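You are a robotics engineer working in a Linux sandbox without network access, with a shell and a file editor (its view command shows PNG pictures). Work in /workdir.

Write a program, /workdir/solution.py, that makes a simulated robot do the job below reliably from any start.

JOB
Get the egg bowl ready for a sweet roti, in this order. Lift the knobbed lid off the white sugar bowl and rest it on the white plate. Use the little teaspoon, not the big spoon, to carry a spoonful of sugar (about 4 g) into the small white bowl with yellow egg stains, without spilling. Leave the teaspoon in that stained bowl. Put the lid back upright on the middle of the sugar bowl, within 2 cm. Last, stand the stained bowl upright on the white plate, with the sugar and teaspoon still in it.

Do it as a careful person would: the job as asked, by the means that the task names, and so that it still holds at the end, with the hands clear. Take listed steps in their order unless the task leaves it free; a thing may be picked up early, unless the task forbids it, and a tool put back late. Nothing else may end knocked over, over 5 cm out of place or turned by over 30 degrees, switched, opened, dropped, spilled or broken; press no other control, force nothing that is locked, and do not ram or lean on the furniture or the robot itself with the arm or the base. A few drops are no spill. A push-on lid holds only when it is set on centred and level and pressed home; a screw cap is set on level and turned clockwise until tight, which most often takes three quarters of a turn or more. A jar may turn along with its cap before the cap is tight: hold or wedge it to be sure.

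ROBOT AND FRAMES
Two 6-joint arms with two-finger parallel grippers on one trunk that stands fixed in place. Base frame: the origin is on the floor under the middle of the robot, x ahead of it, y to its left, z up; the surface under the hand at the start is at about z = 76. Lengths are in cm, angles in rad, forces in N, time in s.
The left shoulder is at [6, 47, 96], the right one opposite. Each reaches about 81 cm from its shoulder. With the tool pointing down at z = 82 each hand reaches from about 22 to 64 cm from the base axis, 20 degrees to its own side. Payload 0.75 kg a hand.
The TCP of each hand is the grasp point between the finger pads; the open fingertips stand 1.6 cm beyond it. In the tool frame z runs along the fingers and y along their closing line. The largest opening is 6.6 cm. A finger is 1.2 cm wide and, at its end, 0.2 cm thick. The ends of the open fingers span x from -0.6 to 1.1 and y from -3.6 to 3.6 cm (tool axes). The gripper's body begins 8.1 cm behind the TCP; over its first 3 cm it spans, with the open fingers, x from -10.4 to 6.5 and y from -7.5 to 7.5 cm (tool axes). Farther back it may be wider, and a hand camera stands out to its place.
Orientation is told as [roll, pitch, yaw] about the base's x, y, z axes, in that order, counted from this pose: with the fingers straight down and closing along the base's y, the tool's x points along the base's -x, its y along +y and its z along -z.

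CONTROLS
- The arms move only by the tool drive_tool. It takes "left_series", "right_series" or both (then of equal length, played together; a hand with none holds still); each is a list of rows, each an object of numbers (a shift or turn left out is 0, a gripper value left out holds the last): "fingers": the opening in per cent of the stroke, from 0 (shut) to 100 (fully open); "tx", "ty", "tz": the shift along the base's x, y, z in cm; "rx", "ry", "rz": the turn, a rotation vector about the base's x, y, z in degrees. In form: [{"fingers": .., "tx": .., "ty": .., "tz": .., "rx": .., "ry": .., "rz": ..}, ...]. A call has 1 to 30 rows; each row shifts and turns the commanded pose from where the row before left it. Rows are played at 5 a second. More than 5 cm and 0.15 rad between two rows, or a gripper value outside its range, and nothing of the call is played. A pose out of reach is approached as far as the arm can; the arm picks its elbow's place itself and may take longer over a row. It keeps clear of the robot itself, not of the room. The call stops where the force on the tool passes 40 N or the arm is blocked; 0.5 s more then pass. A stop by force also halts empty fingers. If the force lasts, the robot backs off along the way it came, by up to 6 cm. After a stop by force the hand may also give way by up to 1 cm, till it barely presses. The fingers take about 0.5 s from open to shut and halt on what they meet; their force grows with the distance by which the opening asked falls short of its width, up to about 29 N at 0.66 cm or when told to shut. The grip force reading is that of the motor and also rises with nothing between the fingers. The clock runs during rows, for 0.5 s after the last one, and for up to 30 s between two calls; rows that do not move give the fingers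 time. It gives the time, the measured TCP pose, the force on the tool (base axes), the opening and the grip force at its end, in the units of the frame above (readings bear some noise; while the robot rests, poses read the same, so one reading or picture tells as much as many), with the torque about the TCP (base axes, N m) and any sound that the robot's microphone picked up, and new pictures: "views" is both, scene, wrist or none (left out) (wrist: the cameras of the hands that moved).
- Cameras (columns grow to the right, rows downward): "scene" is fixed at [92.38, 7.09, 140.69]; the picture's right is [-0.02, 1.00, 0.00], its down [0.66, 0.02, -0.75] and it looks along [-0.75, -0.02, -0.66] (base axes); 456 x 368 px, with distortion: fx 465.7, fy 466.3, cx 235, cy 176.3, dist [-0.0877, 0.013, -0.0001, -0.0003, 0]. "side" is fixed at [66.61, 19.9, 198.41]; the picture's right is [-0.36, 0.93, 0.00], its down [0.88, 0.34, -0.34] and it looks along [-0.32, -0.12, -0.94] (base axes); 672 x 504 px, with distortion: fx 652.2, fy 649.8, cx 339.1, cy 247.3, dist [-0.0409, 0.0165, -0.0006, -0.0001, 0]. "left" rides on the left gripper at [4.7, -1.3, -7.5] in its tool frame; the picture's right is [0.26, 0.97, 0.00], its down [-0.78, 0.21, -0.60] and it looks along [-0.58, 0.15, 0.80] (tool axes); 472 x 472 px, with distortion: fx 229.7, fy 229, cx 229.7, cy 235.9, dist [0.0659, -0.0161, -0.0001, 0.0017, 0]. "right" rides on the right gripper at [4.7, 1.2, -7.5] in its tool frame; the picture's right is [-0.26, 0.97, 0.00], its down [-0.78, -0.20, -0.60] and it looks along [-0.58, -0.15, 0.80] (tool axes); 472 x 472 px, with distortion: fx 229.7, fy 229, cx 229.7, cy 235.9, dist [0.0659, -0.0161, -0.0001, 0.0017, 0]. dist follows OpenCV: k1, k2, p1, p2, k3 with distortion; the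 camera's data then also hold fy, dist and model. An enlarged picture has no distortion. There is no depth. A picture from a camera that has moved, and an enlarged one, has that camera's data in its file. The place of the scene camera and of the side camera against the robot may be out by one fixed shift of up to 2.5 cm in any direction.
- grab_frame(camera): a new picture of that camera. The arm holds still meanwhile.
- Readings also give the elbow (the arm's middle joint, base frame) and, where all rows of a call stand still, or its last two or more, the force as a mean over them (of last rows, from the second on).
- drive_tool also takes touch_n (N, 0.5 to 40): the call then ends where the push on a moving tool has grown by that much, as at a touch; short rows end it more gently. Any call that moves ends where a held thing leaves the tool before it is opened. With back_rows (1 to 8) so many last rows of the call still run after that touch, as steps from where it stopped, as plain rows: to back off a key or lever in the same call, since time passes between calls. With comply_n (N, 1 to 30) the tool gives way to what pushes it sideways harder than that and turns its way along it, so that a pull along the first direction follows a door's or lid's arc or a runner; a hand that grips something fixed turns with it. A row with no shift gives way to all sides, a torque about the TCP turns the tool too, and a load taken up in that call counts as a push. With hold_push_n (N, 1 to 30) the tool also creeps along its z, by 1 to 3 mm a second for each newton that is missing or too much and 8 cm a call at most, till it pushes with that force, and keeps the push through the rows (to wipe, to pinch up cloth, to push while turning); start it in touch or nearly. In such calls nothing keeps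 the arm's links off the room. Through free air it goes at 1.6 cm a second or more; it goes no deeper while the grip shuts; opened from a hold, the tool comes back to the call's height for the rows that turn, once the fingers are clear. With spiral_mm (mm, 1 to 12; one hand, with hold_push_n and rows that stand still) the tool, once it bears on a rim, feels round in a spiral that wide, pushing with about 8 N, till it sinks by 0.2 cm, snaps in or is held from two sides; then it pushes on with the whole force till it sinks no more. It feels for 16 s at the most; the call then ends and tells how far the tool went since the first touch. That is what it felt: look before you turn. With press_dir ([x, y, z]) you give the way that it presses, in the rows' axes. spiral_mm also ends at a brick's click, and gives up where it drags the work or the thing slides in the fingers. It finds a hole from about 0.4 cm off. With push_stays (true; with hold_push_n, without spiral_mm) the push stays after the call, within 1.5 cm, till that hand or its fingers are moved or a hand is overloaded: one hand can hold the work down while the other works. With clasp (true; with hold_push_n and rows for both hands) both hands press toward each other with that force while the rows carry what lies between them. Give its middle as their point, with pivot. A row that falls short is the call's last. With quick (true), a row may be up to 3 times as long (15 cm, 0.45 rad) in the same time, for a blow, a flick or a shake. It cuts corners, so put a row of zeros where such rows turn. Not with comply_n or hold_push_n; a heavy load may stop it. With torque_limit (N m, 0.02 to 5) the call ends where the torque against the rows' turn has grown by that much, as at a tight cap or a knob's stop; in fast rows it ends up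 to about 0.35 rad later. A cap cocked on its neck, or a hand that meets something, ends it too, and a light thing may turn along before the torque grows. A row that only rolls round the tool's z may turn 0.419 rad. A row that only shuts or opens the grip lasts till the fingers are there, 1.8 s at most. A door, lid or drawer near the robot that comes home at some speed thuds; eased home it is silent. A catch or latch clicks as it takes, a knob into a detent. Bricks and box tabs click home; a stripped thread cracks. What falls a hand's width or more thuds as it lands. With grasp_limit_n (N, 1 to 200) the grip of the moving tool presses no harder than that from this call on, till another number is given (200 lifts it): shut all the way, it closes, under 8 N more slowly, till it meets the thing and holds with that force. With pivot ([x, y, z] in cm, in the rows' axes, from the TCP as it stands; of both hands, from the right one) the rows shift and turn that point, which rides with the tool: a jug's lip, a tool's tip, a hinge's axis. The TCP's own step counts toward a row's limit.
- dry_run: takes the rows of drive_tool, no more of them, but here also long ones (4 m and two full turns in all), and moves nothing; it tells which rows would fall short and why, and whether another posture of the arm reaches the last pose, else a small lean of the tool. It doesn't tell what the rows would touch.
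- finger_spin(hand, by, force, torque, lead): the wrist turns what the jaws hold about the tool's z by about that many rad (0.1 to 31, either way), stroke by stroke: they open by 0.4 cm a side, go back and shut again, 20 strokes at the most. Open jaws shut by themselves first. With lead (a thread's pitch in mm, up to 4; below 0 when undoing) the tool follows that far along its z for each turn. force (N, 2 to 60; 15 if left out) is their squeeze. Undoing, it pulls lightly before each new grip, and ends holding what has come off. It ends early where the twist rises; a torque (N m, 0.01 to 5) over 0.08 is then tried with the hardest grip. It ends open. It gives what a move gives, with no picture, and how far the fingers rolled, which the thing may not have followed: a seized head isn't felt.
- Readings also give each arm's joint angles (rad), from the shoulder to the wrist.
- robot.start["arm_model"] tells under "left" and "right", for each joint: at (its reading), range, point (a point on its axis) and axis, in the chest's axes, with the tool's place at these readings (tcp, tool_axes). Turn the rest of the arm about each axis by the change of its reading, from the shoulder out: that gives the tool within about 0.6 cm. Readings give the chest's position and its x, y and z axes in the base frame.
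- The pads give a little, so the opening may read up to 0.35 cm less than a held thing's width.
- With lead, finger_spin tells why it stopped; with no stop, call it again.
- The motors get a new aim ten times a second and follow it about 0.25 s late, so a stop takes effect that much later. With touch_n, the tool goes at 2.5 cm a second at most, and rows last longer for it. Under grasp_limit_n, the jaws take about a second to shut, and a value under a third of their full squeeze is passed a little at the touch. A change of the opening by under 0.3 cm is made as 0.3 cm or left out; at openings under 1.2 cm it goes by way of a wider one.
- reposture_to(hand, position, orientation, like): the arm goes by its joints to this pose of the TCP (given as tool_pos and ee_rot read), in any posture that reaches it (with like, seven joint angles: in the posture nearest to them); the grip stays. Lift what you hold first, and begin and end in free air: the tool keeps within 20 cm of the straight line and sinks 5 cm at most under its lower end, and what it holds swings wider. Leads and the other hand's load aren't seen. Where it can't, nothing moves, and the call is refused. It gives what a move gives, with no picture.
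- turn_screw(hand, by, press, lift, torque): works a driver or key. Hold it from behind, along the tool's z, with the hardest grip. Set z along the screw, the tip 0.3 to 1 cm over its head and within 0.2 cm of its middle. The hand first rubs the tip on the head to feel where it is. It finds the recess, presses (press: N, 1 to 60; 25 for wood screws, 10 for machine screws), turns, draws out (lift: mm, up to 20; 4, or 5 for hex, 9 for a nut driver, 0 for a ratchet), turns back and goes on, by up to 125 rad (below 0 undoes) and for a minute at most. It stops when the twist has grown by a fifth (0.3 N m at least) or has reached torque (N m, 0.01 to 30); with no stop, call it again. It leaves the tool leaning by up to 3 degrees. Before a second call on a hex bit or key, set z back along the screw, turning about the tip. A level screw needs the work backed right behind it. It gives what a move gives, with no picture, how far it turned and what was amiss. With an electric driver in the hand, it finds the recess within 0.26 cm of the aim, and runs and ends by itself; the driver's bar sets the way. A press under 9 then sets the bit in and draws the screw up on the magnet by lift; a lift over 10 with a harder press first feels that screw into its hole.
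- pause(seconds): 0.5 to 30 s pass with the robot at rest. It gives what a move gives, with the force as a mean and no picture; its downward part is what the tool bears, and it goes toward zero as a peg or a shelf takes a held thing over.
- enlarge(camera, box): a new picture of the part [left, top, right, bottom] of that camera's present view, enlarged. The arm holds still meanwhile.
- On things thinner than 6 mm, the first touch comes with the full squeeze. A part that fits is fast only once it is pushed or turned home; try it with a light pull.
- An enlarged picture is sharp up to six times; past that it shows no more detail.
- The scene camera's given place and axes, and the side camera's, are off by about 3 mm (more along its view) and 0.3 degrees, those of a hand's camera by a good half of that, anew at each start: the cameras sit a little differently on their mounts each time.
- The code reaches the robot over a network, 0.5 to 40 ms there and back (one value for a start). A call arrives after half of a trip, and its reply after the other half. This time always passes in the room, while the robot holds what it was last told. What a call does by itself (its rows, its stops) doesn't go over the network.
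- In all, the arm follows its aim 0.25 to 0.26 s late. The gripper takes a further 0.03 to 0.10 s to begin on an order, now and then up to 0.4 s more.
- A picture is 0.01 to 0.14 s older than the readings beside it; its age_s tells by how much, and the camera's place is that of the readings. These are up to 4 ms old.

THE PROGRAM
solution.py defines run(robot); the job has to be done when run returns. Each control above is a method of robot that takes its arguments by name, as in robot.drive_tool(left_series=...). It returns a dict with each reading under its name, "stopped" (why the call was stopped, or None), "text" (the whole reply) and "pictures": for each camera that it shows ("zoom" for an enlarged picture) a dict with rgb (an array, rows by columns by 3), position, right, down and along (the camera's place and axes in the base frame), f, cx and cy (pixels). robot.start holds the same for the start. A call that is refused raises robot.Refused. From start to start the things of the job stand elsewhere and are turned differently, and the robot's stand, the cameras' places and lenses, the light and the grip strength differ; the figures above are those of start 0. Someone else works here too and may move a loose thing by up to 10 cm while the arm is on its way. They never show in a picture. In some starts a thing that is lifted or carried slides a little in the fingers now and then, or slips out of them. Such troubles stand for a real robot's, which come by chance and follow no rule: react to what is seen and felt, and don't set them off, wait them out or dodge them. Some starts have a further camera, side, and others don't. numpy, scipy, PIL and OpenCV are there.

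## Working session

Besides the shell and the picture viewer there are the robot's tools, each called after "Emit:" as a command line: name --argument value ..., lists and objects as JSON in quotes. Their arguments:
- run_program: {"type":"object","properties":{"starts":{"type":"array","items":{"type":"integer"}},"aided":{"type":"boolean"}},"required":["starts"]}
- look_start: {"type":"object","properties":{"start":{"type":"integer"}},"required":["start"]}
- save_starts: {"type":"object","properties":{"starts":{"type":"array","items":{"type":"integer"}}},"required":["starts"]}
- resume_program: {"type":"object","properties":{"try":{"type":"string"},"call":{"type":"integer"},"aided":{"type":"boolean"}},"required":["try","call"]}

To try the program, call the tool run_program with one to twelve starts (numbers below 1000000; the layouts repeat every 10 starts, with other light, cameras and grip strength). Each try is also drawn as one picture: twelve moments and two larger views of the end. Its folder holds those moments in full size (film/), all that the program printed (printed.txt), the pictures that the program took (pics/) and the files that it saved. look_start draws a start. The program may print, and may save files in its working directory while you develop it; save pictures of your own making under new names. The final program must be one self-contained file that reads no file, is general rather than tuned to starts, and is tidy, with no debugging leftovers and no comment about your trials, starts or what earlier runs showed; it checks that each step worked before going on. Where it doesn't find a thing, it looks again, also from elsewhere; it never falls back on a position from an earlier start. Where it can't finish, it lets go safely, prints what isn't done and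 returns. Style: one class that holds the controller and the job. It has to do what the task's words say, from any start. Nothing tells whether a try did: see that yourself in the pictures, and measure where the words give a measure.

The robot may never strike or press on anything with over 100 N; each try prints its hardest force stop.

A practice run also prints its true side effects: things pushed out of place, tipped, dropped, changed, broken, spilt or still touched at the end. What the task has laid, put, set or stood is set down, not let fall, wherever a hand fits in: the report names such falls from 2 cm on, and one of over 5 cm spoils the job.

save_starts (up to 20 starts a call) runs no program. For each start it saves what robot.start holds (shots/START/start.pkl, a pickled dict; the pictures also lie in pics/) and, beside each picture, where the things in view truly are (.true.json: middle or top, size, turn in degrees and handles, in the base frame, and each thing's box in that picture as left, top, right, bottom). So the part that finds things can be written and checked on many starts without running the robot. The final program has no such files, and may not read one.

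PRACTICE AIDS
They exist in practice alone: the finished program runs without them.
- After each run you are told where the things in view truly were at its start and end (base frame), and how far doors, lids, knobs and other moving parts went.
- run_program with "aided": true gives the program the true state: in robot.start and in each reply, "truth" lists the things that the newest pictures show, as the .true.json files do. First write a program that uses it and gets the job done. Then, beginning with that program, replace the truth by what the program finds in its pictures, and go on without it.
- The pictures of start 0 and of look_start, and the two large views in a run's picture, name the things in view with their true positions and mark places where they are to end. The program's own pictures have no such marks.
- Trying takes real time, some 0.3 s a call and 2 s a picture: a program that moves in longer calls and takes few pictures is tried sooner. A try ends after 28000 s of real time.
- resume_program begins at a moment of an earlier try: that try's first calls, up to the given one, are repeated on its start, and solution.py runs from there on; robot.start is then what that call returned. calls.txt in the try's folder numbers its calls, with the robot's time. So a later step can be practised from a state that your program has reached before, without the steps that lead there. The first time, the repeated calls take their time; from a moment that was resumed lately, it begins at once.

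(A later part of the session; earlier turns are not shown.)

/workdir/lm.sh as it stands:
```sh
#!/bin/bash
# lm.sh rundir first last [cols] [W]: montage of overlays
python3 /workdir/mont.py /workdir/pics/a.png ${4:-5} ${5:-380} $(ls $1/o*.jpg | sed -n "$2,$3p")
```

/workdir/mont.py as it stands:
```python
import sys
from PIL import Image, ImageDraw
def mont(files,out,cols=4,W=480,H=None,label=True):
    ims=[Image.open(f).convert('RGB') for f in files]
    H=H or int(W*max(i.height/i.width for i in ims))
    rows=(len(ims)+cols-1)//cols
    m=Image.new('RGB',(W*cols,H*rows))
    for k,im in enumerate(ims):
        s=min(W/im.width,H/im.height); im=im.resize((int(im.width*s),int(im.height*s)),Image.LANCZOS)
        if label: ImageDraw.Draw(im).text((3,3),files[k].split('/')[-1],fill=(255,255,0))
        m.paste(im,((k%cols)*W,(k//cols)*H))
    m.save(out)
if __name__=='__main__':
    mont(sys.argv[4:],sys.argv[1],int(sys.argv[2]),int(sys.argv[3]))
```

```bash
cd /workdir; cut -c1-230 runs/005_start6/log.txt; ./lm.sh runs/005_start6 3 27 5 380
```

```text
   0.0 fk [-0.0,0.002,0.0,-0.016,0.002,0.0,-0.0,-0.01,-0.0,-0.0,-0.0,-0.005,0.0,0.0,0.0,0.0]
   0.0 peek 1 left  bowl 0.92/0.59 plate 0.71/0.77 spoon 0.57/1.00 strain 1.1 cpu 0.4 jump [-0.65,-0.58,0.22] [-1.6,1.6,-0.9] dq [0.1,0.0,-0.4,2.2,-0.2,-0.6]
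   0.0 fk [0.0,0.0,-0.0,0.002,0.0,-0.0,-0.0,0.012,0.0,-0.0,0.0,0.013,0.0,0.0,0.0,0.0]
   0.0 peek 2 right  pot 0.96/1.00 bowl 0.90/0.69 plate 0.91/0.18 spoon 0.74/1.00 lid 0.73/1.00 strain 0.9 cpu 0.3 jump [0.02,0.07,-0.43] [0.4,0.8,0.0] dq [-0.4,0.0,0.8,0.9,-0.7,-0.3]
   7.3 go right [24.0,-38.0,102.0] err [0.02,-0.16,0.09] [-2.0,-11.0,4.0,-5.0,-6.0,-2.0] F [8.4, 5.7, 6.4] w 6.6 
  11.2 go left [36.0,14.0,99.0] err [-0.02,-0.0,-0.21] [-0.0,4.0,0.0,1.0,1.0,-6.0] F [11.9, -13.2, 2.8] w 6.6 
  11.2 peek 3 left  pot 0.92/0.18 bowl 0.93/1.00 plate 0.90/0.58 spoon 0.64/1.00 lid 0.50/0.02 strain 1.2 cpu 0.3 jump [0.05,0.34,0.04] [-0.3,0.1,-0.0] dq [-0.4,-0.6,0.3,2.7,-0.5,-1.3]
  15.7 go left [36.8,-4.7,93.8] err [0.06,-0.07,-0.23] [-0.0,7.0,-5.0,-0.0,2.0,5.0] F [-9.3, 18.5, -0.5] w 6.6 
  15.7 peek 4 left  pot 0.72/1.00 bowl 0.93/0.74 lid 0.80/1.00 strain 0.6 cpu 0.3 jump [-0.01,0.04,-0.04] [0.1,-0.2,-0.1] dq [-0.4,-0.6,0.5,2.5,-0.7,-1.3]
  18.7 go left [40.8,-11.4,88.4] err [-0.07,0.08,-0.17] [0.0,0.0,2.0,-0.0,5.0,0.0] F [-10.3, 19.2, 3.8] w 6.6 
  18.7 peek 5 left  pot 0.52/0.61 bowl 0.82/0.27 lid 0.74/1.00 strain 0.6 cpu 0.3 jump [0.01,0.05,0.02] [0.0,-0.1,-0.0] dq [-0.4,-0.7,0.6,2.5,-0.8,-1.4]
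  23.6 go left [41.8,-13.1,86.9] err [-0.09,0.0,-0.03] [2.0,-2.0,5.0,-8.0,-4.0,11.0] F [-11.9, 22.4, 3.2] w 4.01 
  23.6 peek 6 left  pot 0.64/0.59 bowl 0.67/0.05 lid 0.62/1.00 strain 1.2 cpu 0.3 jump [0.03,0.07,-0.04] [0.1,0.0,0.0] dq [-0.5,-0.8,0.7,2.5,-0.7,-1.4]
  27.1 go left [42.9,-14.8,85.4] err [-0.07,-0.03,-0.07] [1.0,1.0,-0.0,1.0,-0.0,-3.0] F [-15.1, 24.7, 2.8] w 4.01 
  27.1 peek 7 left  pot 0.39/0.54 lid 0.58/0.98 strain 0.7 cpu 0.3 jump [0.03,0.02,-0.03] [0.0,-0.0,0.0] dq [-0.5,-0.7,0.7,2.5,-0.8,-1.4]
  28.7 width 1.85 31.1
  28.7 peek 8 left  pot 0.40/0.54 lid 0.51/0.77 strain 1.1 cpu 0.3 jump [-0.04,0.0,-0.03] [0.0,0.1,0.0] dq [-0.5,-0.7,0.7,2.5,-0.7,-1.3]
  31.2 go left [42.9,-14.8,90.4] err [-0.22,-0.03,-1.2] [3.0,16.0,3.0,0.0,-6.0,-4.0] F [-2.8, 3.3, -8.9] w 1.85 
  31.2 peek 9 left  pot 0.49/0.36 lid 0.68/0.81 strain 1.1 cpu 0.3 jump [0.04,-0.03,0.09] [-0.1,-0.2,-0.0] dq [-0.5,-0.7,0.7,2.4,-0.8,-1.4]
  31.2 {'centre': [42.9, -14.7, 87.3], 'yaw': 89.0, 'tilt': 1, 'foot_top_z': [85.4, 89.2]} [42.82,-14.77,87.38]
  41.4 go left [41.1,22.7,89.0] err [0.28,0.01,0.89] [-2.0,-19.0,-3.0,12.0,2.0,-3.0] F [9.9, -9.2, -5.3] w 1.85 
  41.4 peek 10 left  pot 0.00/0.02 bowl 0.77/0.84 plate 0.72/0.46 lid 0.72/0.79 strain 1.0 cpu 0.3 jump [0.08,0.03,-0.01] [0.1,0.1,0.1] dq [-0.5,-0.7,0.5,2.7,-0.6,-1.5]
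  41.4 {'centre': [41.8, 22.7, 88.0], 'yaw': 115.0, 'tilt': 1, 'foot_top_z': [86.1, 89.8]} [41.58,22.84,88.01]
  47.4 go left [41.1,22.7,83.0] err [0.07,0.08,-0.02] [-1.0,1.0,0.0,5.0,-2.0,11.0] F [4.5, -3.7, 5.1] w 1.85 
  47.4 peek 11 left  bowl 0.41/0.22 plate 0.91/0.44 lid 0.70/0.78 strain 0.8 cpu 0.3 jump [-0.01,0.03,-0.02] [0.1,-0.0,-0.0] dq [-0.5,-0.6,0.6,2.8,-0.7,-1.6]
  47.4 {'centre': [41.5, 22.7, 81.0], 'yaw': 114.0, 'tilt': 1, 'foot_top_z': [79.1, 82.8]} [41.25,22.93,81.08]
  53.7 go left [41.1,22.7,81.0] err [0.03,0.07,-0.06] [-1.0,0.0,-1.0,1.0,5.0,-9.0] F [-6.9, 4.2, 3.2] w 1.85 
  53.7 peek 12 left  bowl 0.50/0.14 plate 0.66/0.38 lid 0.60/0.79 strain 1.0 cpu 0.3 jump [-0.04,0.02,-0.07] [0.1,0.1,-0.1] dq [-0.5,-0.6,0.6,2.7,-0.6,-1.6]
  53.7 {'centre': [41.4, 22.7, 78.9], 'yaw': 114.0, 'tilt': 1, 'foot_top_z': [77.0, 80.7]} [41.19,22.93,78.99]
  55.3 go left [41.1,22.7,80.3] err [0.01,-0.16,0.13] [-1.0,0.0,-0.0,-16.0,-8.0,10.0] F [-7.0, 4.1, 7.7] w 1.85 
  55.3 peek 13 left  bowl 0.51/0.23 plate 0.55/0.36 lid 0.38/0.81 strain 0.5 cpu 0.1 jump [0.0,-0.01,0.0] [-0.0,-0.0,-0.0] dq [-0.5,-0.6,0.6,2.7,-0.7,-1.6]
  55.3 {'centre': [41.5, 22.5, 78.4], 'yaw': 113.0, 'tilt': 0, 'foot_top_z': [76.6, 80.2]} [41.24,22.64,78.55]
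  56.6 go left [41.1,22.7,79.8] err [0.27,-0.3,0.62] [-1.0,-8.0,-3.0,-12.0,-14.0,9.0] F [-8.6, 5.9, 13.6] w 1.85 
  56.6 peek 14 left  bowl 0.35/0.22 plate 0.81/0.40 lid 0.48/0.81 strain 0.7 cpu 0.1 jump [-0.01,0.01,-0.02] [0.1,-0.0,-0.1] dq [-0.5,-0.5,0.6,2.7,-0.8,-1.7]
  56.6 {'centre': [41.7, 22.3, 78.4], 'yaw': 114.0, 'tilt': 0, 'foot_top_z': [76.6, 80.2]} [41.51,22.51,78.52]
  57.9 go left [41.1,22.7,79.4] err [0.55,-0.38,1.01] [-0.0,-11.0,-4.0,-1.0,-27.0,2.0] F [-9.7, 6.8, 17.7] w 1.85 
  57.9 peek 15 left  bowl 0.26/0.23 plate 0.91/0.37 lid 0.41/0.77 strain 1.0 cpu 0.1 jump [-0.04,0.02,-0.06] [0.1,0.1,-0.0] dq [-0.5,-0.5,0.6,2.6,-0.7,-1.7]
  57.9 {'centre': [42.0, 22.2, 78.4], 'yaw': 114.0, 'tilt': 0, 'foot_top_z': [76.6, 80.2]} [41.78,22.43,78.48]
  62.7 go left [39.0,24.2,82.4] err [0.01,-0.06,0.19] [-0.0,-3.0,2.0,-4.0,-8.0,6.0] F [9.1, -6.2, -12.8] w 3.46 
  62.7 peek 16 left  pot 0.76/0.06 bowl 0.35/0.22 plate 0.89/0.64 lid 0.71/0.91 strain 1.9 cpu 0.3 jump [-0.03,0.04,-0.05] [0.0,0.2,0.1] dq [-0.5,-0.5,0.7,2.7,-0.6,-1.6]
  62.7 {'centre': [41.9, 22.2, 78.4], 'yaw': 114.0, 'tilt': 0, 'foot_top_z': [76.6, 80.2]} [41.64,22.46,78.51]
  69.7 go left [39.0,24.2,98.6] err [0.08,0.32,0.05] [-3.0,-4.0,4.0,-11.0,0.0,5.0] F [-1.6, -0.8, -9.3] w 6.55 
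  69.7 peek 17 left  pot 0.00/0.02 plate 0.44/0.65 spoon 0.46/0.27 lid 0.80/1.00 strain 2.3 cpu 0.3 jump [0.04,0.05,0.14] [0.0,0.1,0.3] dq [-0.5,-0.6,0.3,2.6,-0.3,-1.2]
  73.2 go left [24.0,38.0,102.0] err [0.04,0.19,0.18] [3.0,-9.0,-0.0,-13.0,-0.0,8.0] F [9.6, -5.6, 4.3] w 6.55 
  77.8 go right [40.0,-17.6,96.0] err [-0.04,0.16,-0.59] [0.0,17.0,-6.0,7.0,4.0,1.0] F [-11.4, -9.9, -2.7] w 6.6 
  77.8 peek 18 right  pot 0.63/1.00 bowl 0.78/0.66 spoon 0.55/0.93 strain 1.2 cpu 0.3 jump [0.22,-0.01,0.14] [0.1,0.1,0.2] dq [-0.7,0.3,0.1,1.1,-0.2,-0.8]
  80.2 go right [42.2,-15.7,87.0] err [-0.22,-0.09,-0.34] [3.0,8.0,-2.0,-4.0,11.0,-1.0] F [-3.0, -3.6, 4.6] w 6.6 
  80.2 peek 19 right  pot 0.51/1.00 bowl 0.87/0.64 spoon 0.57/0.16 strain 1.1 cpu 0.3 jump [0.09,0.08,0.0] [-0.0,0.2,-0.0] dq [-0.8,0.6,-0.5,1.2,0.2,-0.9]
  80.2 peek 20 scene  pot 0.72/0.92 bowl 0.88/1.00 plate 0.77/0.84 spoon 0.27/1.00 lid 0.40/0.56 strain 1.4 cpu 0.2 [-0.08,-0.47,-1.77]
  80.2 peek 21 side  pot 0.57/0.72 bowl 0.97/1.00 plate 0.92/1.00 spoon 0.58/1.00 lid 0.78/1.00 strain 2.1 cpu 0.2 [-0.34,0.42,-1.95]
  85.1 go right [36.2,-20.9,86.0] err [0.07,0.13,0.21] [1.0,-5.0,1.0,2.0,-6.0,5.0] F [11.1, 10.1, -3.4] w 6.6 
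  85.1 peek 22 right  pot 0.65/1.00 bowl 0.77/0.59 spoon 0.49/0.21 strain 1.1 cpu 0.3 jump [-0.06,-0.05,-0.06] [-0.0,-0.1,0.2] dq [-0.7,0.5,-0.1,1.2,-0.2,-1.0]
  88.4 go right [28.0,-28.0,102.0] err [0.05,-0.12,0.42] [-2.0,-16.0,1.0,-3.0,-4.0,-3.0] F [2.0, 2.1, -5.9] w 6.6 
  88.4 peek 23 scene  pot 0.50/1.00 bowl 0.80/0.18 spoon 0.36/0.13 strain 1.3 cpu 0.1 [-0.06,-0.39,-1.65]
  88.4 peek 24 side  pot 0.47/0.85 bowl 0.98/0.12 strain 0.9 cpu 0.2 [-0.31,0.49,-2.05]
  88.4 peek 25 scene  bowl 0.17/0.09 plate 0.91/1.00 lid 0.62/1.00 strain 2.3 cpu 0.1 [0.03,-0.45,-1.7]
```

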